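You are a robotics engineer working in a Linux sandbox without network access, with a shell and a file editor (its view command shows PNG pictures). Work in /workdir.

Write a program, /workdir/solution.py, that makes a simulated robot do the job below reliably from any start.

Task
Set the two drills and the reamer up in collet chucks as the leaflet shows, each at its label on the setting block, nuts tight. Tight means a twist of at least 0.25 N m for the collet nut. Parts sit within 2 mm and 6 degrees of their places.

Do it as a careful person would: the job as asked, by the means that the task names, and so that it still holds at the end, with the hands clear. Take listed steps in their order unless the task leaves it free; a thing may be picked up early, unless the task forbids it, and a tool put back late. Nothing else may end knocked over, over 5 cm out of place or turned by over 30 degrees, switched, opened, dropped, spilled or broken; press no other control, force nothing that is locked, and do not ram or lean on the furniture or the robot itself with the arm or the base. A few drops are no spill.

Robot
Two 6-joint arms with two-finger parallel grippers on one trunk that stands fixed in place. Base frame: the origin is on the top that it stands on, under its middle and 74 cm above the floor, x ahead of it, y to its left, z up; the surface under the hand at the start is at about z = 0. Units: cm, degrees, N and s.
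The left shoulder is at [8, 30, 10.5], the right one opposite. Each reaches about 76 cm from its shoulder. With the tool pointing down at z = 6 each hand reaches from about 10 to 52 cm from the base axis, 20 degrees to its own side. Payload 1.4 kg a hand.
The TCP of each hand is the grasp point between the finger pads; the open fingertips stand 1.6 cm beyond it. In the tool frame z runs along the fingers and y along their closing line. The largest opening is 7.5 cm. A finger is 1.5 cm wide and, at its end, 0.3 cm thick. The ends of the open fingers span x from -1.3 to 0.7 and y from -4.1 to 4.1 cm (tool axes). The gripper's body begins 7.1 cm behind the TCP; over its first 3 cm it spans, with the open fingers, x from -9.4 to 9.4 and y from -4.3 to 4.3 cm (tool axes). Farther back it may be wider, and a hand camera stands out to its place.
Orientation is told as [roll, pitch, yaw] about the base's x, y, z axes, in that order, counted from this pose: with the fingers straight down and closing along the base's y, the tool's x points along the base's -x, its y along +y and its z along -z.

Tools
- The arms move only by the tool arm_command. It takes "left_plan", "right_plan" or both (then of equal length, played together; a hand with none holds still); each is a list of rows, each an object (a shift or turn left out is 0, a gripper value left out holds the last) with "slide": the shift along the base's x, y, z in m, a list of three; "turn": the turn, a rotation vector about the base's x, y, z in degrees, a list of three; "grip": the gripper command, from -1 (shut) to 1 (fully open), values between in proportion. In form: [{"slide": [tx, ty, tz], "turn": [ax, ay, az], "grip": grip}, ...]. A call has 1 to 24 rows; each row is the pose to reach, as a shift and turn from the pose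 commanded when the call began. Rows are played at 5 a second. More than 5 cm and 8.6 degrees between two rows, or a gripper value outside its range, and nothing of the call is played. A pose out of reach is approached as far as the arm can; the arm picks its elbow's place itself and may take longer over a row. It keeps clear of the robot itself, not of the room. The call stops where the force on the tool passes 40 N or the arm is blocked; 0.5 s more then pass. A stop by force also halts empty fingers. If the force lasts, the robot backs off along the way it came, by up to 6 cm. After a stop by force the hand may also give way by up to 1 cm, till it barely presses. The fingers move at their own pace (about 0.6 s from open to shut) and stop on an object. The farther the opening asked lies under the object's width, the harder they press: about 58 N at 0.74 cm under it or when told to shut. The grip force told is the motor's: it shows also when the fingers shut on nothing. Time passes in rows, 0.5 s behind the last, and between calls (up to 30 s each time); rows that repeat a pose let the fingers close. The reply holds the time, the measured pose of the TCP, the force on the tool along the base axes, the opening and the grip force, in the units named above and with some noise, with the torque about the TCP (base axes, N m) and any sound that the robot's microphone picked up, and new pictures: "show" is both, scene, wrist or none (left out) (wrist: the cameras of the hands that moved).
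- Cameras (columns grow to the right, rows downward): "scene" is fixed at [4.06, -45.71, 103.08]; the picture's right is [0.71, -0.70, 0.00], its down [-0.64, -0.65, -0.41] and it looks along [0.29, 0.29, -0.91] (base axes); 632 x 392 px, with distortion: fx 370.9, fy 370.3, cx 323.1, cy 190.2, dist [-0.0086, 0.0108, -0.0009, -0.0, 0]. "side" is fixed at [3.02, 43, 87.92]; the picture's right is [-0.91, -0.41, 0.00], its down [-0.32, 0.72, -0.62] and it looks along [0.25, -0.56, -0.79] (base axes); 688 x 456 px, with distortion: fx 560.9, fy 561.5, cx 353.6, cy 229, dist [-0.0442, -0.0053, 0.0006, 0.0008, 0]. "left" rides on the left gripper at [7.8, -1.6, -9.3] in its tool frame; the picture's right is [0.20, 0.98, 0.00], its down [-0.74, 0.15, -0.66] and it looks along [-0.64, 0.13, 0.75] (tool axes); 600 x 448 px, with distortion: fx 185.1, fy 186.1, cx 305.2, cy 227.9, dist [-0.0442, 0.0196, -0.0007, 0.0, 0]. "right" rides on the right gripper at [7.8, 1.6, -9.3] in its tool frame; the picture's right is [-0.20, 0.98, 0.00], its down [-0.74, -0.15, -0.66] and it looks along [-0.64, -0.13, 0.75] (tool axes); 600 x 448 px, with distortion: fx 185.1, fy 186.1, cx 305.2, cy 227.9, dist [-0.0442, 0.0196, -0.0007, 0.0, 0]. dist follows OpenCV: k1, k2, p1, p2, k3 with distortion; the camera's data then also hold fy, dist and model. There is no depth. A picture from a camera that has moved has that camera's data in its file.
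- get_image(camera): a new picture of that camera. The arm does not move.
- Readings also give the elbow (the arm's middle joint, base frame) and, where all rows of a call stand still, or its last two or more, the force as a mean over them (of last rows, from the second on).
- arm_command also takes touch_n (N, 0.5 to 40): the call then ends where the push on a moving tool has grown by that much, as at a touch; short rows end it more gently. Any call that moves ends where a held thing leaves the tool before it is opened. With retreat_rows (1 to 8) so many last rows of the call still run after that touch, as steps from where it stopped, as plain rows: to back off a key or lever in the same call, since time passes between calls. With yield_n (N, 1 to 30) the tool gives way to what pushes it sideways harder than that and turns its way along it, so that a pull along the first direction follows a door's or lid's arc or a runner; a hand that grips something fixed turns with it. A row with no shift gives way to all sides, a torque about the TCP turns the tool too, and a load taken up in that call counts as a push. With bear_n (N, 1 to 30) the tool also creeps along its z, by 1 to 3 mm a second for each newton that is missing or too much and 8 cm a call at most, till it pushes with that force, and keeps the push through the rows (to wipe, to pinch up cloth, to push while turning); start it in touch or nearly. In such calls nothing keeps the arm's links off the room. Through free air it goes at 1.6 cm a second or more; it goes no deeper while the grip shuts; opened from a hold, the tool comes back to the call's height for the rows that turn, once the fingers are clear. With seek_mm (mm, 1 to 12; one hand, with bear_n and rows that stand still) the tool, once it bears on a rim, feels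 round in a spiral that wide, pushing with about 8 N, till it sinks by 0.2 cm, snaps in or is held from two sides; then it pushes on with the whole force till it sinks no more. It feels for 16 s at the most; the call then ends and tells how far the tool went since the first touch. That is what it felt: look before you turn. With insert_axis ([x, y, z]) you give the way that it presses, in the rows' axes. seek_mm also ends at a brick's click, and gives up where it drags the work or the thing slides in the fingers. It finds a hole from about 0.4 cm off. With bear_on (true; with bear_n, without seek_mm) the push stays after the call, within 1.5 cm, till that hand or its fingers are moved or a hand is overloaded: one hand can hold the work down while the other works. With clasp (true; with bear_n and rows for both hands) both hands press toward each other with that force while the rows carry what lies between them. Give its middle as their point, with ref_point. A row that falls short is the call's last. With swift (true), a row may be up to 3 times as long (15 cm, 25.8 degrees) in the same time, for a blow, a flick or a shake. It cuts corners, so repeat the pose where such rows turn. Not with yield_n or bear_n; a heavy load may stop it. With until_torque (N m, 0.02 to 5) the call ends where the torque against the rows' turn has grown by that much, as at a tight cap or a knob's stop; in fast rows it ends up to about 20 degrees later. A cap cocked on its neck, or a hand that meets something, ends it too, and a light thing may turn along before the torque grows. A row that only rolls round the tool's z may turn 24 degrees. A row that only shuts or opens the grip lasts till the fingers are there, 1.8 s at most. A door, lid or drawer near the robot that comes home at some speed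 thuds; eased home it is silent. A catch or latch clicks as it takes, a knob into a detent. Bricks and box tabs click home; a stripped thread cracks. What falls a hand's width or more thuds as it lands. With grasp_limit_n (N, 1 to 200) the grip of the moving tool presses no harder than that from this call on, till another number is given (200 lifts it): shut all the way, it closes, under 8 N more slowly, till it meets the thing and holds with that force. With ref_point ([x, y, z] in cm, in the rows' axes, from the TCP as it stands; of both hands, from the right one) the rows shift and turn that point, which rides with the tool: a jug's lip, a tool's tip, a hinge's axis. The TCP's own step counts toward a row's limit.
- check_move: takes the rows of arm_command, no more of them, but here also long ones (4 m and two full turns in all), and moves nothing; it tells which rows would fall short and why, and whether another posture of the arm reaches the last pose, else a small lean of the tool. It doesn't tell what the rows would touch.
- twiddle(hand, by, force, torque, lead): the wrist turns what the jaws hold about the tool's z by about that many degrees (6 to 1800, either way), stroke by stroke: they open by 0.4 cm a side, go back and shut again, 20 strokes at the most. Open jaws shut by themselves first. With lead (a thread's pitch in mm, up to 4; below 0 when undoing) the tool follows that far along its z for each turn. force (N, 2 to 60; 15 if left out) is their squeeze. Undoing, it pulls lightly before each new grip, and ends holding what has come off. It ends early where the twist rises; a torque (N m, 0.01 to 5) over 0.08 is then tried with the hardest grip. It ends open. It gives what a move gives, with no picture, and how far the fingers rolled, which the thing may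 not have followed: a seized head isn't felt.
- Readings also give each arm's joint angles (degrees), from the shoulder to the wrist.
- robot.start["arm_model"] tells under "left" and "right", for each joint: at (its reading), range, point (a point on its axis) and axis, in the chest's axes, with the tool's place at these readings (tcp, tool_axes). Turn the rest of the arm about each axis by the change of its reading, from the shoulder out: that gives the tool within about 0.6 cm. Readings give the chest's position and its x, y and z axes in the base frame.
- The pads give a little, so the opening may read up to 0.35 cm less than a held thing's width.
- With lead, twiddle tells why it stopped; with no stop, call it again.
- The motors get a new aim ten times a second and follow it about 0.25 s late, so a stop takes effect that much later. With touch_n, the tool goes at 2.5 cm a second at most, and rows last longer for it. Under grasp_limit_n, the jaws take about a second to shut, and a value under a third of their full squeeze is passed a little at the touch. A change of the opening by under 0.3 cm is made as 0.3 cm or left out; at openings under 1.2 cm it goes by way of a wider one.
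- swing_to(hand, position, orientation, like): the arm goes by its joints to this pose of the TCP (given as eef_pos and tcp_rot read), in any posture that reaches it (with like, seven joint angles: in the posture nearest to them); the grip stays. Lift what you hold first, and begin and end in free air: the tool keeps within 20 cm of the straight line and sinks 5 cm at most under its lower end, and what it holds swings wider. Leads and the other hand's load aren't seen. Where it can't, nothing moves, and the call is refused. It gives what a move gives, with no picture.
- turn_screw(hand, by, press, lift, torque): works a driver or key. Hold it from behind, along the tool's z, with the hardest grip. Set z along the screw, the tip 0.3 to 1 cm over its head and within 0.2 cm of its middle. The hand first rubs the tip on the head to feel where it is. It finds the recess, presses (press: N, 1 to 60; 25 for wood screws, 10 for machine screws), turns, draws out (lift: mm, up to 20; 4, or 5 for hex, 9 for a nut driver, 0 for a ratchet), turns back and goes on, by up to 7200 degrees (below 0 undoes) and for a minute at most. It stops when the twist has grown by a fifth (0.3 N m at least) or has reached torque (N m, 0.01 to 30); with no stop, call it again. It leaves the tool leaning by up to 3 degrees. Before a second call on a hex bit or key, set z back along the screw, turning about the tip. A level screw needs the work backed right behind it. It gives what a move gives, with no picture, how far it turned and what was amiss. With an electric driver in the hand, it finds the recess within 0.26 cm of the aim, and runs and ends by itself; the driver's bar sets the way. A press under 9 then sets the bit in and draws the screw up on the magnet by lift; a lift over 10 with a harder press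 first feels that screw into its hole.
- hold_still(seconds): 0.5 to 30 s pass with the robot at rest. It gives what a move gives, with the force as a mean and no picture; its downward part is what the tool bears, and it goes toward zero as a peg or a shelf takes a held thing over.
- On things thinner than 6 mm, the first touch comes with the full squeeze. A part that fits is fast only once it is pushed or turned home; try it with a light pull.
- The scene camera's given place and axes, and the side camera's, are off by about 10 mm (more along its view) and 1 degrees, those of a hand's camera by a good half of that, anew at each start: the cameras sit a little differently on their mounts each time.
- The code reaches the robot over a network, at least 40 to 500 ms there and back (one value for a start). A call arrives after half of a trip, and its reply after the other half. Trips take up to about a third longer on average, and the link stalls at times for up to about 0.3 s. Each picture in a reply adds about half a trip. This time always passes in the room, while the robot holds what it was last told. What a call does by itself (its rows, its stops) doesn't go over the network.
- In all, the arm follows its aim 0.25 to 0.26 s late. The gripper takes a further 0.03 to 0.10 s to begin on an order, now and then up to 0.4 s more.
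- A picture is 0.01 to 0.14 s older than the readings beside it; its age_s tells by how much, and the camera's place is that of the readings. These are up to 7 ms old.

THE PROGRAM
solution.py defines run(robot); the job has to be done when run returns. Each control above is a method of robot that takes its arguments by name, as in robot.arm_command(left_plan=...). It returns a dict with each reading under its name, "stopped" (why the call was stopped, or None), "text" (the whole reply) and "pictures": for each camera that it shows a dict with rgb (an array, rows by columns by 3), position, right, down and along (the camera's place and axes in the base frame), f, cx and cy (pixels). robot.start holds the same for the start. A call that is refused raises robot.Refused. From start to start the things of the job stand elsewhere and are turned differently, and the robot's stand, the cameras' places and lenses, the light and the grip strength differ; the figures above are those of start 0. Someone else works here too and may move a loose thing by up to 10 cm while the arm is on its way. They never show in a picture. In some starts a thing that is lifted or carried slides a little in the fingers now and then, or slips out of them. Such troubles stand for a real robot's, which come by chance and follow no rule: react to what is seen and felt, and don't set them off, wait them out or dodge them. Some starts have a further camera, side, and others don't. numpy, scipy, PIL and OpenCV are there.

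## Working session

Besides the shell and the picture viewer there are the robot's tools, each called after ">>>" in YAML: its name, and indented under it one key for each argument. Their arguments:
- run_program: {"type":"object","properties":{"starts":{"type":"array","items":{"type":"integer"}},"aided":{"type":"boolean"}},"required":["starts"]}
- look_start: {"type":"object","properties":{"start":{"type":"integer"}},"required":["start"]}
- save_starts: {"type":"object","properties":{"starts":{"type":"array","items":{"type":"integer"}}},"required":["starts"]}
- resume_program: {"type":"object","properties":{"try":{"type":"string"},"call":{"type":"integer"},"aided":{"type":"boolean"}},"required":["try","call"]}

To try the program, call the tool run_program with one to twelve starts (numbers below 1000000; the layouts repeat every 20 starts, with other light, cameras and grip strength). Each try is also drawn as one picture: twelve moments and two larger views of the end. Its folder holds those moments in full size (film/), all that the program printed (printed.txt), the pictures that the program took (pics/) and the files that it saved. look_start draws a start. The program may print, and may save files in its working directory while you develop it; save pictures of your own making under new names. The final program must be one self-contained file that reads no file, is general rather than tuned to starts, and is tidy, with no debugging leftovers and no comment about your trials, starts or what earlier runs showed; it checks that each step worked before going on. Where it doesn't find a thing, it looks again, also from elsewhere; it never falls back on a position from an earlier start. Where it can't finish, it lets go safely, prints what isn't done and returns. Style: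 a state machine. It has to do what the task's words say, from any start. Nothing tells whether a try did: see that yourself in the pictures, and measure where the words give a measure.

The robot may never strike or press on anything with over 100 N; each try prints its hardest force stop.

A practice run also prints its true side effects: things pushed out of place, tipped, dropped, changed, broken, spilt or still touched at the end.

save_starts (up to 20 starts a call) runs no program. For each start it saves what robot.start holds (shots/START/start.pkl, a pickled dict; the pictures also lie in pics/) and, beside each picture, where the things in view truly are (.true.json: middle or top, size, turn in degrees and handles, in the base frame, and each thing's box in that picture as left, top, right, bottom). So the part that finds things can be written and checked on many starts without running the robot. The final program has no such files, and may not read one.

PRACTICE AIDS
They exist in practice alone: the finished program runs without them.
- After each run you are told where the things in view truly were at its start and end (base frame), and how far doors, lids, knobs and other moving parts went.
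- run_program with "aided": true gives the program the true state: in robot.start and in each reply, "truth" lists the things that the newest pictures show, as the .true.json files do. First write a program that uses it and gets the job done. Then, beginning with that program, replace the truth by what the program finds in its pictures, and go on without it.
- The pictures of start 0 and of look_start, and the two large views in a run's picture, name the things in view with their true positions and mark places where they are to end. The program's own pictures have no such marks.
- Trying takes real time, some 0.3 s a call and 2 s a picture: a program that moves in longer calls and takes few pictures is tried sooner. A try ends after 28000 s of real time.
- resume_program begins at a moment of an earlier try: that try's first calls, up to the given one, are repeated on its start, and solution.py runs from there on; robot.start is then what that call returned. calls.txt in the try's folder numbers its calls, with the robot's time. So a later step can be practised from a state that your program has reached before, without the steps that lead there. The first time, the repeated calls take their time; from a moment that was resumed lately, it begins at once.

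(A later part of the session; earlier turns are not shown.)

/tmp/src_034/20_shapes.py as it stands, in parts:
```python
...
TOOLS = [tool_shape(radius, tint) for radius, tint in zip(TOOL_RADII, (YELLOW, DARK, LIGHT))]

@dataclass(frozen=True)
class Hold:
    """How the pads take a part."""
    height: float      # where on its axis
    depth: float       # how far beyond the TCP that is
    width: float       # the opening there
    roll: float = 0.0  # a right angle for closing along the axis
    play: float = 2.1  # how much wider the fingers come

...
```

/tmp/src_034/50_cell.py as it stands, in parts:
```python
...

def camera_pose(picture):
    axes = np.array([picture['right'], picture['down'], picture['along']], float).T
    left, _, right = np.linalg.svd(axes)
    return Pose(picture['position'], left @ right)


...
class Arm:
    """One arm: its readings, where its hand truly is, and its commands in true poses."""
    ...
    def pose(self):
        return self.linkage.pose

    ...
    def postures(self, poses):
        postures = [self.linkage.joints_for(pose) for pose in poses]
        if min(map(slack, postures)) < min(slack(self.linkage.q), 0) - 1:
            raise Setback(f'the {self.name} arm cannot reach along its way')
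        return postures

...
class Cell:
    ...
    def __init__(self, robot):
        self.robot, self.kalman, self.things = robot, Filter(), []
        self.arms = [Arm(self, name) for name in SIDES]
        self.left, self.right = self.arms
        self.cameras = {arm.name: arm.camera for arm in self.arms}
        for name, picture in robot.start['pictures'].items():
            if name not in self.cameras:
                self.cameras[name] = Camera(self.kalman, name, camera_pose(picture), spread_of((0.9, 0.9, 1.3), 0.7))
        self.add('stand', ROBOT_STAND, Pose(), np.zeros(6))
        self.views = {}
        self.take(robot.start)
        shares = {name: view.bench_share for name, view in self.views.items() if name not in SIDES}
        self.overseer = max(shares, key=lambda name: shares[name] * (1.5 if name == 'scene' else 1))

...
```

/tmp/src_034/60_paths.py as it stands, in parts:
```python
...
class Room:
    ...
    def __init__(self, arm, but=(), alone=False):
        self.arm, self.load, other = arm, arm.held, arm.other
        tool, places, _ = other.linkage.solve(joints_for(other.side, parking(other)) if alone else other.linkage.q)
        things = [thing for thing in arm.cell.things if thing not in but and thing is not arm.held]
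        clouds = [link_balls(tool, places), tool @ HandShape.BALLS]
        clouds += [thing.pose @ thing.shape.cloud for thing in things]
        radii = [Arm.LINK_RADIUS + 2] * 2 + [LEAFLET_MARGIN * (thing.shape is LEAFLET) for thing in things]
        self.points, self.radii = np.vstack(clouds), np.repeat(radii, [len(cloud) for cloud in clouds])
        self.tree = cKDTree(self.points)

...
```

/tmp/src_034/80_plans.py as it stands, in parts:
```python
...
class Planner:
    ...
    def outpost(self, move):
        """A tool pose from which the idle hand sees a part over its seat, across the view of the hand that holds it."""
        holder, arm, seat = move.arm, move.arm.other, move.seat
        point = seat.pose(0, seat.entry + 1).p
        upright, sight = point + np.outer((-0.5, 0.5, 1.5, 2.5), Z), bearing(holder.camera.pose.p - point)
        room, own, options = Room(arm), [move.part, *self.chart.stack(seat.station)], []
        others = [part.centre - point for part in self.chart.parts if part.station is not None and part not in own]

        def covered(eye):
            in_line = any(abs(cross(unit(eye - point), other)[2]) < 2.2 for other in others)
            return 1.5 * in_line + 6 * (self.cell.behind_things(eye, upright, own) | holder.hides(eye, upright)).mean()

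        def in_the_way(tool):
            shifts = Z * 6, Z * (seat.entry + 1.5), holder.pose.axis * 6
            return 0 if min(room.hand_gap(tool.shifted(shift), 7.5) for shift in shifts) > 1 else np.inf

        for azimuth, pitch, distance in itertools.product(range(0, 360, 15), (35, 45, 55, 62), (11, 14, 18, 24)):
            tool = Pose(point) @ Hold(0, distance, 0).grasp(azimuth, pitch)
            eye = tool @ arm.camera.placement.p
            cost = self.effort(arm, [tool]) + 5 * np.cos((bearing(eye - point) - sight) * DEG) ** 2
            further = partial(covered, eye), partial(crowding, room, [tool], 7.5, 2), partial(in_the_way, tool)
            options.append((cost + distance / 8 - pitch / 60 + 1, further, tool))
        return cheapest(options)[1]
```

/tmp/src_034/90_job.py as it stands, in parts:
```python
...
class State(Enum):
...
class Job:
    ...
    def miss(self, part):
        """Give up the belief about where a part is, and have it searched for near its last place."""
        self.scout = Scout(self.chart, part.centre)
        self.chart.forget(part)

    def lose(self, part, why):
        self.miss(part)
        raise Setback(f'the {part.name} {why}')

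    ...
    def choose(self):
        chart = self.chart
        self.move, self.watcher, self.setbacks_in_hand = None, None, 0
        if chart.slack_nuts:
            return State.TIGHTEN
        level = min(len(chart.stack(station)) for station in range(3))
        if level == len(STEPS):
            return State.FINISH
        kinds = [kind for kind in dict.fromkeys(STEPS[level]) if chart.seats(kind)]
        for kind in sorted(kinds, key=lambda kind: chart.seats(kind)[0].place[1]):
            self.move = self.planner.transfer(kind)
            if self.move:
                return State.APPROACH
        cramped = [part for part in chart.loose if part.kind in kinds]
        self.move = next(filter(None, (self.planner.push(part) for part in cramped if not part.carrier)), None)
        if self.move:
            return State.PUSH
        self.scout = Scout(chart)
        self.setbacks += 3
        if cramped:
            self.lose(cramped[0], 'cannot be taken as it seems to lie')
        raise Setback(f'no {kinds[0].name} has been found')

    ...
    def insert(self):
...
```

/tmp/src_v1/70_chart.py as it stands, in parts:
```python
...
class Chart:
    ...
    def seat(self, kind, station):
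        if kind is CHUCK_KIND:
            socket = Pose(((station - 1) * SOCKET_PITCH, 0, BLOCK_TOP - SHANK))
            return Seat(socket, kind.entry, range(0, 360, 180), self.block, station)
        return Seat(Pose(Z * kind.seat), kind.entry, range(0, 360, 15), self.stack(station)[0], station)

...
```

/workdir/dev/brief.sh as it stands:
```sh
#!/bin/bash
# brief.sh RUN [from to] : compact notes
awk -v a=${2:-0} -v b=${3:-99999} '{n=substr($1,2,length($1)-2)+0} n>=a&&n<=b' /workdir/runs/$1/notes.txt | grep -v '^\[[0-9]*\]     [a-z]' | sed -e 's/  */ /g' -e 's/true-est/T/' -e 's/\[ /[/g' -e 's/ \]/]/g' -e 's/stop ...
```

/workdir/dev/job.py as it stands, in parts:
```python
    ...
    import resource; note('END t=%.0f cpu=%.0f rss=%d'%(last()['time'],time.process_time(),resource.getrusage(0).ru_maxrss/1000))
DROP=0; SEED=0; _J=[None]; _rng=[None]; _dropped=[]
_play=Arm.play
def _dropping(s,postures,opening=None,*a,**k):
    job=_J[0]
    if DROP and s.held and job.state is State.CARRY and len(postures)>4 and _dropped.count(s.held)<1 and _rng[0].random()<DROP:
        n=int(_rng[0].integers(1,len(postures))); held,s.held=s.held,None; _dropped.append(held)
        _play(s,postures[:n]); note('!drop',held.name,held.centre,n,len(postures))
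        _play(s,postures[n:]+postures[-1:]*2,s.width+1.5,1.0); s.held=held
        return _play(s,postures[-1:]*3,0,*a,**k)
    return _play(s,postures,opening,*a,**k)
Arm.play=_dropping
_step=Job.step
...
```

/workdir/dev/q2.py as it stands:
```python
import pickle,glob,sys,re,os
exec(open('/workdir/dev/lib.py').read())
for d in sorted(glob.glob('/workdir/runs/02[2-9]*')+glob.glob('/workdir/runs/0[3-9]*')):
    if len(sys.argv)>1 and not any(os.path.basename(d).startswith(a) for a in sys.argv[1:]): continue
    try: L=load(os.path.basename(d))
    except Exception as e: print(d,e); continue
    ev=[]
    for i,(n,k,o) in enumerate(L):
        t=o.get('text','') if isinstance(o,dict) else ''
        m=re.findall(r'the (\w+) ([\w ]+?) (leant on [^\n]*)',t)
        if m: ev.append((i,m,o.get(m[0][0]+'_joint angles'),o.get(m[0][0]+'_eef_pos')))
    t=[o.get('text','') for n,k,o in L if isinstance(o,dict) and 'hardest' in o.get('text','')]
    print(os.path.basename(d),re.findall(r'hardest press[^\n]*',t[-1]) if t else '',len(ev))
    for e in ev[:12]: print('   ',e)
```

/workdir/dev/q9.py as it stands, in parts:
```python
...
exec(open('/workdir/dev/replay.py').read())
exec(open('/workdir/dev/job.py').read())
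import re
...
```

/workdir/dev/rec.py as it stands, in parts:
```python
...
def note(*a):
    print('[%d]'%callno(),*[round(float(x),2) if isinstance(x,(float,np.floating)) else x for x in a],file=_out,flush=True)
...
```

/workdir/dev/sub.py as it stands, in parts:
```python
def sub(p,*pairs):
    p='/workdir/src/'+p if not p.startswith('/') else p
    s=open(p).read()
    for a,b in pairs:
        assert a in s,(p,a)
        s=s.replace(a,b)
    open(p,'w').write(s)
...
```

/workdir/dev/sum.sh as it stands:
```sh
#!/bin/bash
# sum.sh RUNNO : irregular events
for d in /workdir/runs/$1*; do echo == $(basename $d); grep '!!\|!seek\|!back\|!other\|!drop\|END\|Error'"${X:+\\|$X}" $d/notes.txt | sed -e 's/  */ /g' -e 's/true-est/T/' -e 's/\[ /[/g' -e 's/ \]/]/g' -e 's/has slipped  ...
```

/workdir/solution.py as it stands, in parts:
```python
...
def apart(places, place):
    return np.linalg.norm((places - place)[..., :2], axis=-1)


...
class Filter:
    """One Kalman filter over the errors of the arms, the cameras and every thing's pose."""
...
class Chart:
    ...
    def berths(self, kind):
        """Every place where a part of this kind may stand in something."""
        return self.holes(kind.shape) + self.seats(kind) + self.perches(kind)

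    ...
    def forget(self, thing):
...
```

```bash
cd /workdir && python3 - <<'E'
import sys; sys.path.insert(0,'dev')
from sub import sub
sub('80_plans.py',("""        others = [part.centre - point for part in self.chart.parts if part.station is not None and part not in own]
""","""        others = [part.centre - point for part in self.chart.parts
                  if part not in own and (part.station is not None or part.shape in TOOLS)]
"""))
sub('50_cell.py',('''def camera_pose(picture):''','''@dataclass
class Ghost:
    """Room that the arms keep free because a lost part may be standing there."""
    shape: Shape
    pose: Pose


def camera_pose(picture):'''),
("self.robot, self.kalman, self.things = robot, Filter(), []","self.robot, self.kalman, self.things, self.ghosts = robot, Filter(), [], []"))
sub('60_paths.py',("things = [thing for thing in arm.cell.things if thing not in but and thing is not arm.held]",
"things = [thing for thing in arm.cell.things if thing not in but and thing is not arm.held] + arm.cell.ghosts"))
sub('90_job.py',("""        self.chart.forget(part)

    def lose""","""        self.chart.forget(part)
        self.cell.ghosts = [Ghost(part.shape, berth.pose()) for berth in self.chart.berths(part.kind)
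                            if apart(berth.place, part.centre) < 3]

    def lose"""),
("self.move, self.watcher, self.setbacks_in_hand = None, None, 0","self.move, self.watcher, self.setbacks_in_hand, self.cell.ghosts = None, None, 0, []"))
sub('/workdir/dev/job.py',("""    return _play(s,postures,opening,*a,**k)
Arm.play""","""    if LATE and s.held and job.state is State.INSERT and job.move.seat.carrier and _dropped.count(s.held)<1 and _rng[0].random()<LATE:
        held,s.held=s.held,None; _dropped.append(held); note('!drop late',held.name,held.centre)
        _play(s,postures[:2]*2,s.width+1.5,1.0); s.held=held
        return _play(s,postures[-1:]*3,0,*a,**k)
    return _play(s,postures,opening,*a,**k)
Arm.play"""),("DROP=0; SEED=0","DROP=LATE=0; SEED=0"))
E
grep -n "^class Shape\|^class .*Shape" src/20_shapes.py; awk 'length>120' src/*.py; dev/build.sh job.py "LIMIT=lambda job: last()['time']>3000 or job.setbacks>=10" "DROP=0.15" "LATE=0.06" "SEED=11"; rm -rf /tmp/src_035; cp -r src /tmp/src_035; nproc
```

```text
68:class Shape:
107:class BlockShape(Shape):
136:class ChuckShape(Shape):
300:class HandShape:
2
```

>>> run_program:
  starts: [400,402,405,408,412,413,417,419]
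  aided: true

```text
start 400: the program ran to its end; ended at 1540 s after 493 calls; force stops 0; side effects: none; picture: runs/035_start400/film.png
truly, at the start (base frame, cm): collet chuck middle [46.1, 18.6, 5.1], turned -111.0 degrees; large collet middle [19.3, -49.2, 1.8], turned 59.0 degrees; spot drill middle [43.9, -54.8, 5.7], turned -80.0 degrees; collet chuck middle [52.5, 0.5, 2.4], turned 78.0 degrees; small collet middle [19.4, -56.2, 1.8], turned 115.0 degrees; twist drill middle [41.8, -42.6, 5.7], turned -80.0 degrees; collet chuck middle [37.5, -6.8, 2.4], turned 38.0 degrees; medium collet middle [13.9, -41.8, 1.8], turned -141.0 degrees; reamer middle [42.9, -48.7, 5.7], turned -80.0 degrees; collet nut middle [12.4, 9.1, 1.3], turned 178.0 degrees; collet nut middle [26.6, 11.8, 1.3], turned -85.0 degrees; collet nut middle [14.7, -4.7, 1.3], turned 28.0 degrees; chuck stand middle [43.3, 11.4, 2.3], turned -111.0 degrees; drill stand middle [39.9, -49.2, 1.7], turned -80.0 degrees; safety goggles middle [64.0, 35.0, 3.7], turned -70.0 degrees; notebook middle [61.0, -68.0, 0.7], turned -102.0 degrees
truly, at the end (base frame, cm): collet chuck middle [31.0, -18.0, 5.3], turned -91.0 degrees; large collet middle [31.0, -9.5, 9.2], turned 157.0 degrees; spot drill middle [31.0, -9.5, 11.7], turned -13.0 degrees; collet chuck middle [31.0, -9.5, 5.3], turned 88.0 degrees; small collet middle [31.0, -18.0, 9.2], turned 105.0 degrees; twist drill middle [31.1, -18.0, 11.7], turned -31.0 degrees; collet chuck middle [31.0, -26.5, 5.3], turned 88.0 degrees; medium collet middle [31.0, -26.5, 9.2], turned -47.0 degrees; reamer middle [31.0, -26.5, 11.7], turned -57.0 degrees; collet nut middle [31.0, -26.5, 10.0], turned 90.0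 degrees; collet nut middle [31.0, -9.5, 10.0], turned -115.0 degrees; collet nut middle [31.0, -18.0, 10.0], turned -49.0 degrees; drill stand middle [39.9, -49.2, 1.7], turned -80.0 degrees
insert: the chuck has slipped out of the fingers
carry: the chuck has slipped out of the fingers
carry: the small collet has slipped out of the fingers
insert: the nut has slipped out of the fingers

start 402: the program ran to its end; ended at 1232 s after 534 calls; force stops 0; side effects: none; picture: runs/035_start402/film.png
truly, at the start (base frame, cm): collet chuck middle [32.3, 14.4, 4.5], turned -1.0 degrees; large collet middle [55.5, -52.0, 1.8], turned 28.0 degrees; spot drill middle [71.7, -26.0, 5.7], turned -32.0 degrees; collet chuck middle [24.5, 4.5, 5.1], turned -39.0 degrees; small collet middle [58.0, -39.8, 1.8], turned -7.0 degrees; twist drill middle [61.2, -19.5, 5.7], turned -32.0 degrees; collet chuck middle [37.1, 7.5, 4.5], turned -135.0 degrees; medium collet middle [51.7, -46.5, 1.8], turned -126.0 degrees; reamer middle [66.4, -22.7, 5.7], turned -32.0 degrees; collet nut middle [9.8, 14.1, 1.3], turned 23.0 degrees; collet nut middle [17.3, -14.4, 1.3], turned -158.0 degrees; collet nut middle [20.6, -4.9, 1.3], turned -159.0 degrees; safety goggles middle [27.6, 41.7, 3.7], turned -25.0 degrees; drill stand middle [64.9, -25.3, 1.7], turned -32.0 degrees; chuck stand middle [24.5, 4.5, 2.3], turned -39.0 degrees; leaflet middle [65.1, 3.9, 13.3], turned -46.0 degrees
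truly, at the end (base frame, cm): collet chuck middle [35.7, -13.1, 5.3], turned -47.0 degrees; large collet middle [35.7, -13.1, 9.2], turned 79.0 degrees; spot drill middle [35.7, -13.1, 11.7], turned -25.0 degrees; collet chuck middle [47.8, -25.1, 5.3], turned -47.0 degrees; small collet middle [41.7, -19.1, 9.2], turned 5.0 degrees; twist drill middle [41.7, -19.1, 11.7], turned 42.0 degrees; collet chuck middle [41.7, -19.1, 5.3], turned 133.0 degrees; medium collet middle [47.8, -25.1, 9.2], turned -105.0 degrees; reamer middle [47.8, -25.1, 11.7], turned 91.0 degrees; collet nut middle [41.7, -19.1, 10.0], turned -91.0 degrees; collet nut middle [35.7, -13.1, 10.0], turned -164.0 degrees; collet nut middle [47.8, -25.1, 10.0], turned 114.0 degrees; safety goggles middle [27.6, 41.7, 3.7], turned -25.0 degrees
insert: the reamer does not go in
insert: the reamer has slipped out of the fingers
insert: the twist drill has slipped out of the fingers
insert: the twist drill does not go in

start 405: the program ran to its end; ended at 1181 s after 420 calls; force stops 0; side effects: none; picture: runs/035_start405/film.png
truly, at the start (base frame, cm): collet chuck middle [51.2, 11.3, 4.5], turned 167.0 degrees; large collet middle [30.0, -46.4, 2.2], turned -108.0 degrees; spot drill middle [33.9, -54.2, 5.7], turned -108.0 degrees; collet chuck middle [21.6, 4.9, 2.1], turned 85.0 degrees; small collet middle [13.0, -56.4, 1.8], turned 90.0 degrees; twist drill middle [37.6, -42.4, 5.7], turned -108.0 degrees; collet chuck middle [41.1, -16.7, 4.5], turned 34.0 degrees; medium collet middle [16.4, -33.0, 1.8], turned -31.0 degrees; reamer middle [35.7, -48.3, 5.7], turned -108.0 degrees; collet nut middle [17.0, 20.4, 1.3], turned 30.0 degrees; collet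 nut middle [15.8, 9.3, 1.3], turned 161.0 degrees; collet nut middle [15.2, -0.6, 1.3], turned 55.0 degrees; drill stand middle [32.9, -47.4, 1.7], turned -108.0 degrees; safety goggles middle [59.0, 30.0, 3.7], turned -70.0 degrees; chuck stand middle [33.8, 9.5, 2.3], turned -94.0 degrees; leaflet middle [58.6, -30.3, 13.3], turned -83.0 degrees
truly, at the end (base frame, cm): collet chuck middle [26.0, -23.0, 5.3], turned 88.0 degrees; large collet middle [26.0, -14.5, 9.2], turned -38.0 degrees; spot drill middle [26.0, -14.5, 11.7], turned -69.0 degrees; collet chuck middle [26.0, -14.5, 5.3], turned -92.0 degrees; small collet middle [26.0, -23.0, 9.2], turned -180.0 degrees; twist drill middle [26.0, -23.0, 11.7], turned -81.0 degrees; collet chuck middle [26.0, -31.5, 5.3], turned 88.0 degrees; medium collet middle [26.0, -31.5, 9.2], turned 148.0 degrees; reamer middle [26.0, -31.5, 11.7], turned -84.0 degrees; collet nut middle [26.0, -14.5, 10.0], turned -19.0 degrees; collet nut middle [26.0, -23.0, 10.0], turned 67.0 degrees; collet nut middle [26.0, -31.5, 10.0], turned -46.0 degrees; drill stand middle [32.9, -47.4, 1.7], turned -108.0 degrees
insert: the medium collet has slipped out of the fingers
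insert: the spot drill does not go in

start 408: the program ran to its end; ended at 1378 s after 436 calls; force stops 0; side effects: none; picture: runs/035_start408/film.png
truly, at the start (base frame, cm): collet chuck middle [58.6, 16.2, 4.5], turned 19.0 degrees; large collet middle [30.8, -46.0, 1.8], turned -153.0 degrees; spot drill middle [43.4, -49.9, 5.7], turned -99.0 degrees; collet chuck middle [37.1, 11.8, 5.1], turned -95.0 degrees; small collet middle [39.9, -60.0, 1.8], turned -97.0 degrees; twist drill middle [45.4, -37.6, 5.7], turned -99.0 degrees; collet chuck middle [40.2, -7.0, 4.5], turned 49.0 degrees; medium collet middle [26.9, -34.9, 1.8], turned 178.0 degrees; reamer middle [44.4, -43.7, 5.7], turned -99.0 degrees; collet nut middle [25.0, 25.1, 1.3], turned -81.0 degrees; collet nut middle [17.9, 2.1, 1.3], turned -140.0 degrees; collet nut middle [18.2, -8.8, 1.3], turned 173.0 degrees; drill stand middle [41.4, -43.3, 1.7], turned -99.0 degrees; chuck stand middle [37.1, 11.8, 2.3], turned -95.0 degrees; safety goggles middle [64.0, 35.0, 3.7], turned -70.0 degrees; notebook middle [61.0, -68.0, 0.7], turned -102.0 degrees
truly, at the end (base frame, cm): collet chuck middle [31.0, -9.5, 5.3], turned 88.0 degrees; large collet middle [31.0, -9.5, 9.2], turned -81.0 degrees; spot drill middle [31.0, -9.5, 11.7], turned -80.0 degrees; collet chuck middle [31.0, -18.0, 5.3], turned -92.0 degrees; small collet middle [31.0, -18.0, 9.2], turned -28.0 degrees; twist drill middle [31.0, -18.0, 11.7], turned -58.0 degrees; collet chuck middle [31.0, -26.5, 5.3], turned 88.0 degrees; medium collet middle [31.0, -26.5, 9.2], turned -180.0 degrees; reamer middle [31.0, -26.5, 11.7], turned -78.0 degrees; collet nut middle [31.0, -9.5,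 10.0], turned -150.0 degrees; collet nut middle [31.0, -26.5, 10.0], turned 133.0 degrees; collet nut middle [31.0, -18.0, 10.0], turned 110.0 degrees; drill stand middle [41.4, -43.3, 1.7], turned -99.0 degrees
approach: the chuck is not where it was
approach: the chuck is not where it was
insert: the chuck has slipped out of the fingers
grasp: the chuck is not between the fingers
insert: the small collet has slipped out of the fingers
carry: the spot drill has slipped out of the fingers

start 412: the program ran to its end; ended at 1111 s after 338 calls; force stops 0; side effects: none; picture: runs/035_start412/film.png
truly, at the start (base frame, cm): collet chuck middle [44.0, 26.5, 4.5], turned -89.0 degrees; large collet middle [25.1, -51.2, 1.8], turned 70.0 degrees; spot drill middle [45.0, -44.2, 5.7], turned -52.0 degrees; collet chuck middle [54.5, 12.0, 4.5], turned 126.0 degrees; small collet middle [30.5, -58.5, 1.8], turned -47.0 degrees; twist drill middle [37.4, -34.4, 5.7], turned -52.0 degrees; collet chuck middle [44.2, -11.0, 4.5], turned -173.0 degrees; medium collet middle [19.3, -42.2, 1.8], turned -51.0 degrees; reamer middle [41.2, -39.3, 5.7], turned -52.0 degrees; collet nut middle [23.2, 24.0, 1.3], turned 21.0 degrees; collet nut middle [18.8, 12.6, 1.3], turned -149.0 degrees; collet nut middle [20.7, -3.7, 1.3], turned 114.0 degrees; drill stand middle [38.8, -41.1, 1.7], turned -52.0 degrees; chuck stand middle [39.0, 12.0, 2.3], turned -90.0 degrees; leaflet middle [62.3, -25.7, 13.3], turned -95.0 degrees; safety goggles middle [64.0, 35.0, 3.7], turned -70.0 degrees
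truly, at the end (base frame, cm): collet chuck middle [31.0, -9.5, 5.3], turned -92.0 degrees; large collet middle [31.0, -9.5, 9.2], turned 143.0 degrees; spot drill middle [31.0, -9.5, 11.7], turned 3.0 degrees; collet chuck middle [31.0, -18.0, 5.3], turned 88.0 degrees; small collet middle [31.0, -18.0, 9.2], turned 17.0 degrees; twist drill middle [31.0, -18.0, 11.7], turned -27.0 degrees; collet chuck middle [31.0, -26.5, 5.3], turned 88.0 degrees; medium collet middle [31.0, -26.5, 9.2], turned 32.0 degrees; reamer middle [31.0, -26.5, 11.7], turned 12.0 degrees; collet nut middle [31.0, -9.5, 10.0], turned -49.0 degrees; collet nut middle [31.0, -26.5, 10.0], turned 117.0 degrees; collet nut middle [31.0, -18.0, 10.0], turned 87.0 degrees; drill stand middle [38.8, -41.1, 1.7], turned -52.0 degrees
insert: the chuck has slipped out of the fingers
carry: the small collet has slipped out of the fingers
insert: the reamer has slipped out of the fingers
carry: the twist drill has slipped out of the fingers
carry: the nut has slipped out of the fingers

start 413: the program ran to its end; ended at 2301 s after 644 calls; force stops 0; side effects: none; picture: runs/035_start413/film.png
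truly, at the start (base frame, cm): collet chuck middle [53.8, 11.2, 2.1], turned 90.0 degrees; large collet middle [35.7, -44.9, 2.2], turned -112.0 degrees; spot drill middle [38.9, -53.0, 5.7], turned -112.0 degrees; collet chuck middle [35.6, 5.6, 5.0], turned -96.0 degrees; small collet middle [24.6, -50.4, 1.8], turned 42.0 degrees; twist drill middle [43.6, -41.5, 5.7], turned -112.0 degrees; collet chuck middle [39.5, -3.7, 5.1], turned -96.0 degrees; medium collet middle [19.4, -47.4, 1.8], turned -124.0 degrees; reamer middle [41.2, -47.2, 5.7], turned -112.0 degrees; collet nut middle [20.2, 24.1, 1.3], turned -101.0 degrees; collet nut middle [27.0, 22.1, 1.3], turned 32.0 degrees; collet nut middle [21.9, 10.4, 1.3], turned -166.0 degrees; drill stand middle [38.4, -46.1, 1.7], turned -112.0 degrees; safety goggles middle [64.0, 35.0, 3.7], turned -70.0 degrees; chuck stand middle [40.3, 4.0, 2.3], turned -96.0 degrees; notebook middle [61.0, -68.0, 0.7], turned -102.0 degrees
truly, at the end (base frame, cm): collet chuck middle [31.0, -9.5, 5.3], turned 88.0 degrees; large collet middle [31.0, -9.5, 9.2], turned -41.0 degrees; spot drill middle [31.0, -9.5, 11.7], turned -77.0 degrees; collet chuck middle [31.0, -26.5, 5.3], turned -92.0 degrees; small collet middle [31.0, -18.0, 9.2], turned 112.0 degrees; twist drill middle [31.0, -18.0, 11.7], turned -74.0 degrees; collet chuck middle [31.0, -18.0, 5.3], turned 88.0 degrees; medium collet middle [31.0, -26.5, 9.2], turned -63.0 degrees; reamer middle [31.0, -26.5, 11.7], turned -74.0 degrees; collet nut middle [31.0, -18.0, 10.0], turned -175.0 degrees; collet nut middle [31.0, -9.5, 10.0], turned -2.0 degrees; collet nut middle [31.0, -26.5, 10.0], turned 132.0 degrees; drill stand middle [38.4, -46.1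, 1.7], turned -112.0 degrees
carry: the chuck has slipped out of the fingers
insert: the left arm cannot reach along its way
approach: no free way for the left arm
approach: the chuck is not where it was
insert: the chuck has slipped out of the fingers
carry: the medium collet has slipped out of the fingers
insert: the small collet has slipped out of the fingers
insert: the large collet has slipped out of the fingers
carry: the spot drill has slipped out of the fingers
grasp: the hand does not get to the spot drill
push: the spot drill had to be pushed to where it can be taken
grasp: the hand does not get to the spot drill
insert: the nut has slipped out of the fingers

start 417: the program ran to its end; ended at 1228 s after 396 calls; force stops 0; side effects: none; picture: runs/035_start417/film.png
truly, at the start (base frame, cm): collet chuck middle [46.4, 17.8, 4.5], turned 122.0 degrees; large collet middle [25.4, -48.0, 1.1], turned -138.0 degrees; spot drill middle [35.0, -56.8, 5.7], turned -101.0 degrees; collet chuck middle [46.8, 9.3, 4.5], turned -90.0 degrees; small collet middle [16.0, -62.0, 1.8], turned -72.0 degrees; twist drill middle [37.5, -44.6, 5.7], turned -101.0 degrees; collet chuck middle [41.1, -4.9, 4.5], turned 176.0 degrees; medium collet middle [22.0, -37.7, 1.8], turned 63.0 degrees; reamer middle [36.2, -50.7, 5.7], turned -101.0 degrees; collet nut middle [22.9, 23.4, 1.3], turned -62.0 degrees; collet nut middle [13.9, 3.8, 1.3], turned 63.0 degrees; collet nut middle [9.5, -6.5, 1.3], turned -79.0 degrees; drill stand middle [33.3, -50.1, 1.7], turned -101.0 degrees; safety goggles middle [59.0, 35.0, 3.7], turned -70.0 degrees; chuck stand middle [34.0, 12.0, 2.3], turned -90.0 degrees; leaflet middle [56.1, -19.0, 13.3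], turned -87.0 degrees
truly, at the end (base frame, cm): collet chuck middle [26.0, -18.0, 5.3], turned -92.0 degrees; large collet middle [26.0, -9.5, 9.2], turned -16.0 degrees; spot drill middle [26.0, -9.5, 11.7], turned 2.0 degrees; collet chuck middle [26.0, -9.5, 5.3], turned -92.0 degrees; small collet middle [26.0, -18.0, 9.2], turned 28.0 degrees; twist drill middle [26.0, -18.0, 11.7], turned -41.0 degrees; collet chuck middle [26.0, -26.5, 5.3], turned 88.0 degrees; medium collet middle [26.0, -26.5, 9.2], turned 54.0 degrees; reamer middle [26.0, -26.5, 11.7], turned -59.0 degrees; collet nut middle [26.0, -9.5, 10.0], turned -153.0 degrees; collet nut middle [26.0, -26.5, 10.0], turned -22.0 degrees; collet nut middle [26.0, -18.0, 10.0], turned -142.0 degrees; drill stand middle [33.3, -50.1, 1.7], turned -101.0 degrees; chuck stand middle [34.0, 12.0, 2.3], turned -90.0 degrees
carry: the chuck has slipped out of the fingers
carry: the small collet has slipped out of the fingers
carry: the spot drill has slipped out of the fingers
insert: the nut has slipped out of the fingers

start 419: the program ran to its end; ended at 1957 s after 659 calls; force stops 0; side effects: none; picture: runs/035_start419/film.png
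truly, at the start (base frame, cm): collet chuck middle [39.2, 22.0, 4.5], turned 21.0 degrees; large collet middle [40.5, -46.1, 2.2], turned -82.0 degrees; spot drill middle [47.3, -51.5, 5.7], turned -82.0 degrees; collet chuck middle [39.6, 1.0, 5.1], turned -67.0 degrees; small collet middle [16.4, -46.2, 1.8], turned 14.0 degrees; twist drill middle [45.6, -39.2, 5.7], turned -82.0 degrees; collet chuck middle [42.7, -6.2, 5.1], turned -67.0 degrees; medium collet middle [19.2, -29.5, 1.8], turned -157.0 degrees; reamer middle [46.5, -45.3, 5.7], turned -82.0 degrees; collet nut middle [17.1, 24.7, 1.3], turned -53.0 degrees; collet nut middle [26.5, 15.2, 1.3], turned 106.0 degrees; collet nut middle [16.6, -8.1, 1.3], turned -111.0 degrees; drill stand middle [43.5, -45.7, 1.7], turned -82.0 degrees; safety goggles middle [64.0, 35.0, 3.7], turned -70.0 degrees; chuck stand middle [39.6, 1.0, 2.3], turned -67.0 degrees; leaflet middle [64.8, -26.3, 13.3], turned -95.0 degrees
truly, at the end (base frame, cm): collet chuck middle [31.0, -9.5, 5.3], turned -92.0 degrees; large collet middle [31.0, -9.5, 9.2], turned -54.0 degrees; spot drill middle [31.0, -9.5, 11.7], turned 62.0 degrees; collet chuck middle [31.0, -18.0, 5.3], turned 88.0 degrees; small collet middle [31.0, -18.0, 9.2], turned 108.0 degrees; twist drill middle [31.0, -18.0, 11.7], turned -49.0 degrees; collet chuck middle [31.0, -26.5, 5.3], turned -92.0 degrees; reamer middle [31.0, -26.5, 11.7], turned -15.0 degrees; collet nut middle [31.0, -9.5, 10.0], turned -88.0 degrees; collet nut middle [31.0, -18.0, 10.0], turned -15.0 degrees; collet nut middle [31.0, -26.5, 10.0], turned 146.0 degrees; drill stand middle [43.5, -45.9, 1.7], turned -83.0 degrees
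insert: the chuck has slipped out of the fingers
carry: the chuck has slipped out of the fingers
lift: the large collet has slipped out of the fingers
lift: the large collet cannot be made out between the fingers
insert: the large collet does not go in
insert: the large collet has slipped out of the fingers
insert: the reamer has slipped out of the fingers
carry: the spot drill has slipped out of the fingers
grasp: the hand does not get to the reamer
carry: the spot drill has slipped out of the fingers
approach: the nut is not where it was
lift: the nut has slipped out of the fingers
```

```bash
cd /workdir; W=120 dev/sum.sh 035; python3 dev/q2.py 035; python3 dev/fin.py 035_start419:31,-26.5
```

```text
== 035_start400
[28] !drop late chuck [30.92 -18.04 9.53]
[30] !! insert: the chuck SLIP
[110] !drop chuck [21.97 17.39 9.21] 7 27
[112] !! carry: the chuck SLIP
[175] !drop small collet [19.55 -56.51 8.04] 2 19
[177] !! carry: the small collet SLIP
[278] !drop late twist drill [31.36 -18.19 16.48]
[283] !back twist drill [31.42 -18.07 15.92] yaw 40.2 tilt 0.8 T [-0.32 0.07 -3.32] yaw -33.0 tilt 2
[295] !back twist drill [31.57 -17.97 15.91] yaw 40.3 tilt 2.1 T [-0.37 0.07 -2.31] yaw -33.0 tilt 3
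[439] !drop late nut [31.38 -9.64 18.95]
[441] !! insert: the nut SLIP
[493] END t=1539 cpu=198 rss=416
== 035_start402
[23] !drop late chuck [47.83 -24.4 6.]
[105] !back reamer [47.8 -24.45 16.62] yaw -39.5 tilt 2.7 T [0.1 -0.65 0.08] yaw -72.0 tilt 4
[115] !back reamer [47.96 -24.75 16.32] yaw -40.8 tilt 0.1 T [0.14 -0.65 0.08] yaw -73.0 tilt 1
[125] !seek 4 False
[127] !back reamer [47.92 -24.13 16.11] yaw -40.9 tilt 0.8 T [0.18 -0.57 0.09] yaw -74.0 tilt 0
[139] !back reamer [48.05 -24.66 16.37] yaw -40.3 tilt 0.6 T [0.15 -0.54 -0.17] yaw -73.0 tilt 0
[139] !! insert: the reamer does not go in
[151] !drop late reamer [47.9 -24.6 16.52]
[153] !! insert: the reamer SLIP
[196] !back reamer [47.81 -24.51 16.52] yaw -50.0 tilt 0.5 T [0.19 -0.39 -0.02] yaw 91.0 tilt 0
[231] !back twist drill [41.69 -18.58 16.98] yaw 14.6 tilt 0.4 T [0.31 -0.52 0.12] yaw -17.0 tilt 1
[237] !drop late twist drill [41.73 -18.53 16.06]
[239] !! insert: the twist drill SLIP
[278] !back twist drill [41.81 -18.56 16.37] yaw -74.1 tilt 0.7 T [0.29 -0.44 0.13] yaw -1.0 tilt 0
[288] !back twist drill [41.75 -18.49 16.47] yaw -74.0 tilt 0.3 T [0.35 -0.51 0.13] yaw 0.0 tilt 0
[298] !seek 4 False
[300] !back twist drill [43.17 -18.38 16.07] yaw -73.8 tilt 9.2 T [0.23 -0.52 0.63] yaw 0.0 tilt 9
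[310] !back twist drill [41.91 -18.5 15.62] yaw -74.5 tilt 3.3 T [0.29 -0.5 0.58] yaw 1.0 tilt 3
[310] !! insert: the twist drill does not go in
[351] !back spot drill [35.72 -12.46 16.39] yaw 14.1 tilt 1.2 T [0.28 -0.34 0.21] yaw -18.0 tilt 0
[359] !back spot drill [35.79 -12.56 16.49] yaw 14.0 tilt 0.5 T [0.31 -0.34 -0.29] yaw -18.0 tilt 1
[367] !seek 4 False
[369] !back spot drill [35.79 -12.22 15.57] yaw 12.8 tilt 18.0 T [0.41 -0.28 -0.77] yaw -24.0 tilt 18
[534] END t=1232 cpu=86 rss=375
== 035_start405
[95] !drop late medium collet [27.33 -31.52 11.97]
[97] !! insert: the medium collet SLIP
[214] !drop late spot drill [27.24 -14.47 15.49]
[221] !back spot drill [27.24 -14.39 16.96] yaw 82.8 tilt 0.4 T [-1.24 -0.11 -3.36] yaw -29.0 tilt 1
[231] !back spot drill [27.24 -14.4 16.8] yaw 82.9 tilt 0.5 T [-1.24 -0.1 -3.7] yaw -29.0 tilt 0
[241] !seek 4 False
[243] !back spot drill [27.22 -14.49 16.62] yaw 83.3 tilt 0.6 T [-1.32 -0.11 -3.72] yaw -28.0 tilt 0
[253] !back spot drill [27.22 -14.47 15.98] yaw 83.5 tilt 0.7 T [-1.22 -0.03 -2.88] yaw -28.0 tilt 0
[253] !! insert: the spot drill does not go in
[420] END t=1181 cpu=132 rss=417
== 035_start408
[38] !! approach: the chuck is not where it was
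[53] !! approach: the chuck is not where it was
[75] !drop late chuck [30.44 -9.14 9.91]
[77] !! insert: the chuck SLIP
[112] !! grasp: the chuck is not between the fingers
[131] !other seat None True
[169] !drop late small collet [30.48 -17.78 13.18]
[171] !! insert: the small collet SLIP
[256] !drop spot drill [44.37 -43.04 11.67] 2 19
[258] !! carry: the spot drill SLIP
[436] END t=1378 cpu=275 rss=370
== 035_start412
[55] !drop late chuck [31.21 -9.63 9.61]
[57] !! insert: the chuck SLIP
[84] !drop small collet [31.02 -18.12 13.91] 20 22
[86] !! carry: the small collet SLIP
[119] !drop late reamer [30.98 -26.74 17.8]
[123] !! insert: the reamer SLIP
[145] !drop twist drill [30.99 -17.97 18.16] 9 11
[147] !! carry: the twist drill SLIP
[245] !drop nut [30.95 -18.05 19.87] 12 13
[247] !! carry: the nut SLIP
[338] END t=1111 cpu=159 rss=408
== 035_start413
[19] !drop chuck [38.85 -4.5 14.86] 2 12
[21] !! carry: the chuck SLIP
[42] !! insert: the left arm cannot reach along its way
[43] !other seat None True
[61] !! approach: no free way for the left arm
[79] !! approach: the chuck is not where it was
[114] !drop late chuck [30.3 -18.31 9.62]
[116] !! insert: the chuck SLIP
[171] !drop medium collet [29.65 -26.75 15.88] 10 14
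[173] !! carry: the medium collet SLIP
[275] !drop late small collet [30.2 -18.24 13.16]
[277] !! insert: the small collet SLIP
[357] !drop late large collet [30.42 -9.74 11.92]
[359] !! insert: the large collet SLIP
[425] !drop spot drill [30.13 -10.18 19.68] 16 19
[427] !! carry: the spot drill SLIP
[453] !! grasp: the hand does not get to the spot drill
[458] !! push: the spot drill had to be pushed to where it can be taken
[471] !! grasp: the hand does not get to the spot drill
[550] !drop late nut [30.58 -18.09 19.83]
[552] !! insert: the nut SLIP
[644] END t=2301 cpu=496 rss=671
== 035_start417
[37] !drop chuck [34.43 -10.44 12.78] 13 18
[39] !! carry: the chuck SLIP
[104] !drop small collet [26.3 -17.68 13.26] 21 22
[106] !! carry: the small collet SLIP
[200] !drop spot drill [36.59 -52.54 14.18] 3 21
[202] !! carry: the spot drill SLIP
[347] !drop late nut [26.31 -9.32 19.01]
[349] !! insert: the nut SLIP
[396] END t=1228 cpu=122 rss=407
== 035_start419
[33] !drop late chuck [30.95 -18.47 10.88]
[35] !! insert: the chuck SLIP
[68] !back chuck [30.68 -18.71 9.38] yaw 94.0 tilt 3.1 T [-0.18 0.51 -0.08] yaw 90.0 tilt 2
[95] !drop chuck [39.53 16.39 11.92] 5 23
[97] !! carry: the chuck SLIP
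[159] !! lift: the large collet SLIP
[172] !! lift: the large collet cannot be made out between the fingers
[187] !back large collet [31.41 -9.5 12.41] yaw 75.4 tilt 1.7 T [-0.41 -0.3 0.29] yaw -7.0 tilt 11
[199] !back large collet [31.47 -9.43 11.85] yaw 75.9 tilt 2.0 T [-0.47 -0.27 0.25] yaw -6.0 tilt 10
[209] !seek 4 False
[211] !back large collet [31.29 -9.49 12.21] yaw 76.2 tilt 4.9 T [-0.49 -0.41 0.19] yaw -6.0 tilt 8
[221] !back large collet [31.45 -9.55 11.94] yaw 75.6 tilt 1.4 T [-0.45 -0.35 0.26] yaw -6.0 tilt 8
[221] !! insert: the large collet does not go in
[234] !drop late large collet [31.49 -9.66 11.13]
[236] !! insert: the large collet SLIP
[262] !drop late reamer [31.15 -27.07 17.55]
[264] !! insert: the reamer SLIP
[384] !! carry: the spot drill SLIP
[406] !! grasp: the hand does not get to the reamer
[446] !drop spot drill [46.12 -22.37 7.3] 2 18
[448] !! carry: the spot drill SLIP
[542] !! approach: the nut is not where it was
[558] !! lift: the nut SLIP
[659] END t=1957 cpu=342 rss=670
035_start400  0
035_start402  0
035_start405  0
035_start408  0
035_start412  0
035_start413  0
035_start417  0
035_start419  0
```

View /workdir/v/o.png

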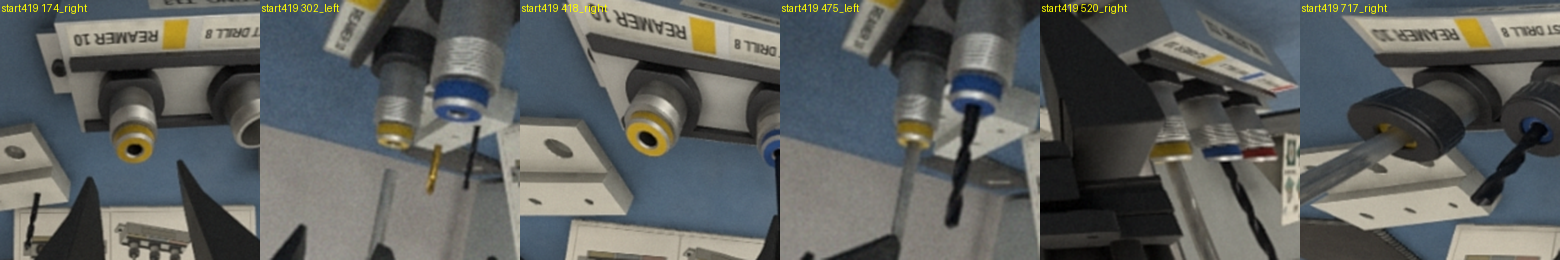

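```bash
cd /workdir && W=170 dev/brief.sh 035_start402 84 140 | grep -v "== " | head -90; grep -n "^\[[0-9]*\]     [a-z]" runs/035_start402/notes.txt | head -20 | sed -e 's/  */ /g' | cut -c1-140
```

```text
[84] track r reamer [66.52 -21.95 5.55] yaw -0.0 tilt 0.1 T [-0.12 -0.75 0.15] yaw -32.0 tilt 0 sup 0.84 len 142 off 0.8
[84] resemblance reamer 0.0
[85] track r reamer [66.56 -21.94 5.55] yaw -0.0 tilt 0.7 T [-0.16 -0.76 0.15] yaw -32.0 tilt 0 sup 0.73 len 158 off 1.7
[85] resemblance reamer 0.0
[86] play p [66.7 -21.88 7.28] w 2.96 F [-0.18 -0.18 0.48] T [0.02 0.03 0.]
[87] grip p [66.68 -21.81 7.3] w 0.89 F [-2.98 -0.05 0.51] T [-0.02 0.02 -0.03]
[91] watch [-6.88 20.83 8.72]
[93] track l reamer [47.68 -24.48 17.37] yaw -36.5 tilt 1.8 T [0.32 -0.62 0.03] yaw -69.0 tilt 1 sup 0.91 len 86 off 2.3
[101] load [0.08 4.81 0.19] F [-1.5 -0.22 -1.08] w 0.89
[102] stopped: row 6 (right hand): the force on the tool changed by as much as was asked; the 
[102] play p [48.34 -24.39 17.62] w 0.89 F [0.9 0.3 0.7] T [0.04 -0.02 0.01]
[103] load [0.39 4.38 1.27] 0.12 F [0.9 0.3 0.7] w 0.89
[104] watch [-6.3 21.33 8.35]
[105] track l reamer [47.8 -24.45 16.62] yaw -39.5 tilt 2.7 T [0.1 -0.65 0.08] yaw -72.0 tilt 4 sup 0.86 len 86 off 1.8
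[105] !back reamer [47.8 -24.45 16.62] yaw -39.5 tilt 2.7 T [0.1 -0.65 0.08] yaw -72.0 tilt 4
[111] load [0.08 4.77 0.03] F [0.16 0.06 0.26] w 0.89
[112] play p [48.78 -24.52 17.75] w 0.89 F [-0.2 0.6 3.2] T [-0.04 0.1 0.]
[113] load [0.7 4.49 1.73] 0.0 F [-0.2 0.6 3.2] w 0.89
[114] watch [-6.31 21.34 8.42]
[115] track l reamer [47.96 -24.75 16.32] yaw -40.8 tilt 0.1 T [0.14 -0.65 0.08] yaw -73.0 tilt 1 sup 0.90 len 85 off 0.3
[115] !back reamer [47.96 -24.75 16.32] yaw -40.8 tilt 0.1 T [0.14 -0.65 0.08] yaw -73.0 tilt 1
[121] load [0.04 4.78 0.2] F [0.78 -0.02 0.12] w 0.89
[122] play p [48.62 -24.51 17.73] w 0.89 F [-1.1 -0.8 2.4] T [-0.01 0.07 0.02]
[123] load [0.47 4.48 1.34] 0.02 F [-1.1 -0.8 2.4] w 0.89
[124] play p [48.7 -24.17 17.62] w 0.89 F [-0.58 -0.41 6.16] T [-0.07 0.13 0.02]
[125] load [1.22 4.48 6.59] 0.0 F [-0.58 -0.41 6.16] w 0.89
[125] !seek 4 False
[126] watch [-6.25 21.39 8.51]
[127] track l reamer [47.92 -24.13 16.11] yaw -40.9 tilt 0.8 T [0.18 -0.57 0.09] yaw -74.0 tilt 0 sup 0.94 len 82 off 1.6
[127] !back reamer [47.92 -24.13 16.11] yaw -40.9 tilt 0.8 T [0.18 -0.57 0.09] yaw -74.0 tilt 0
[135] load [0.1 4.93 0.27] F [-1.4 -0.5 -1.28] w 0.89
[136] play p [48.89 -24.48 17.71] w 0.89 F [0.2 -0.2 3.5] T [-0.01 0.09 -0.01]
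[137] load [0.92 4.71 2.81] 0.0 F [0.2 -0.2 3.5] w 0.89
[138] watch [-6.24 21.37 8.53]
[139] track l reamer [48.05 -24.66 16.37] yaw -40.3 tilt 0.6 T [0.15 -0.54 -0.17] yaw -73.0 tilt 0 sup 0.95 len 80 off 0.4
[139] !back reamer [48.05 -24.66 16.37] yaw -40.3 tilt 0.6 T [0.15 -0.54 -0.17] yaw -73.0 tilt 0
[139] !! insert: the reamer does not go in
4:[9] block [ 41. -19.26 2.78] yaw -44.6 tilt 0.0 
5:[9] leaflet [64.94 4.69 13.25] yaw -45.3 tilt 0.0 
6:[9] wall [71.98 11.65 25. ] yaw -44.6 tilt 0.0 
7:[9] tool stand [ 64.63 -24.68 1.7 ] yaw -31.3 tilt 0.0 
8:[9] chuck stand [24.14 4.76 2.32] yaw 141.2 tilt 0.0 
9:[9] spot drill [ 71.49 -25.34 5.55] yaw -0.0 tilt 0.0 true-est [ 0.21 -0.66 0.15] yaw -32.0 tilt 0
10:[9] twist drill [ 60.89 -18.9 5.55] yaw -0.0 tilt 0.0 true-est [ 0.31 -0.6 0.15] yaw -32.0 tilt 0
11:[9] reamer [ 66.19 -22.12 5.55] yaw -0.0 tilt 0.0 true-est [ 0.21 -0.58 0.15] yaw -32.0 tilt 0
12:[9] chuck [31.85 14.65 4.5 ] yaw 102.0 tilt 0.0 true-est [ 0.45 -0.25 0. ] yaw -1.0 tilt 0
13:[9] chuck [36.95 7.75 4.5 ] yaw -9.0 tilt 0.0 true-est [ 0.15 -0.25 0. ] yaw -135.0 tilt 0
14:[9] chuck [24.15 4.76 5.12] yaw 51.0 tilt 0.0 true-est [ 0.35 -0.26 -0.02] yaw -39.0 tilt 0
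15:[9] large collet [ 55.85 -51.5 1.75] yaw 0.0 tilt 0.0 true-est [-0.35 -0.5 0.05] yaw 28.0 tilt 0
16:[9] small collet [ 58.25 -39.35 1.75] yaw 0.0 tilt 0.0 true-est [-0.25 -0.45 0.05] yaw -7.0 tilt 0
17:[9] medium collet [ 51.95 -45.95 1.75] yaw 0.0 tilt 0.0 true-est [-0.25 -0.55 0.05] yaw -126.0 tilt 0
18:[9] nut [20.45 -4.55 1.25] yaw 0.0 tilt 0.0 true-est [ 0.15 -0.35 0.05] yaw -159.0 tilt 0
19:[9] nut [ 17.15 -14.15 1.25] yaw 0.0 tilt 0.0 true-est [ 0.15 -0.25 0.05] yaw -158.0 tilt 0
20:[9] nut [ 9.5 14.2 1.25] yaw 0.0 tilt 0.0 true-est [ 0.3 -0.1 0.05] yaw 23.0 tilt 0
232:[161] block [ 41.18 -19.17 2.81] yaw -44.9 tilt 0.1 
233:[161] leaflet [64.94 4.69 13.25] yaw -45.3 tilt 0.0 
234:[161] wall [71.98 11.65 25. ] yaw -44.6 tilt 0.0 
```

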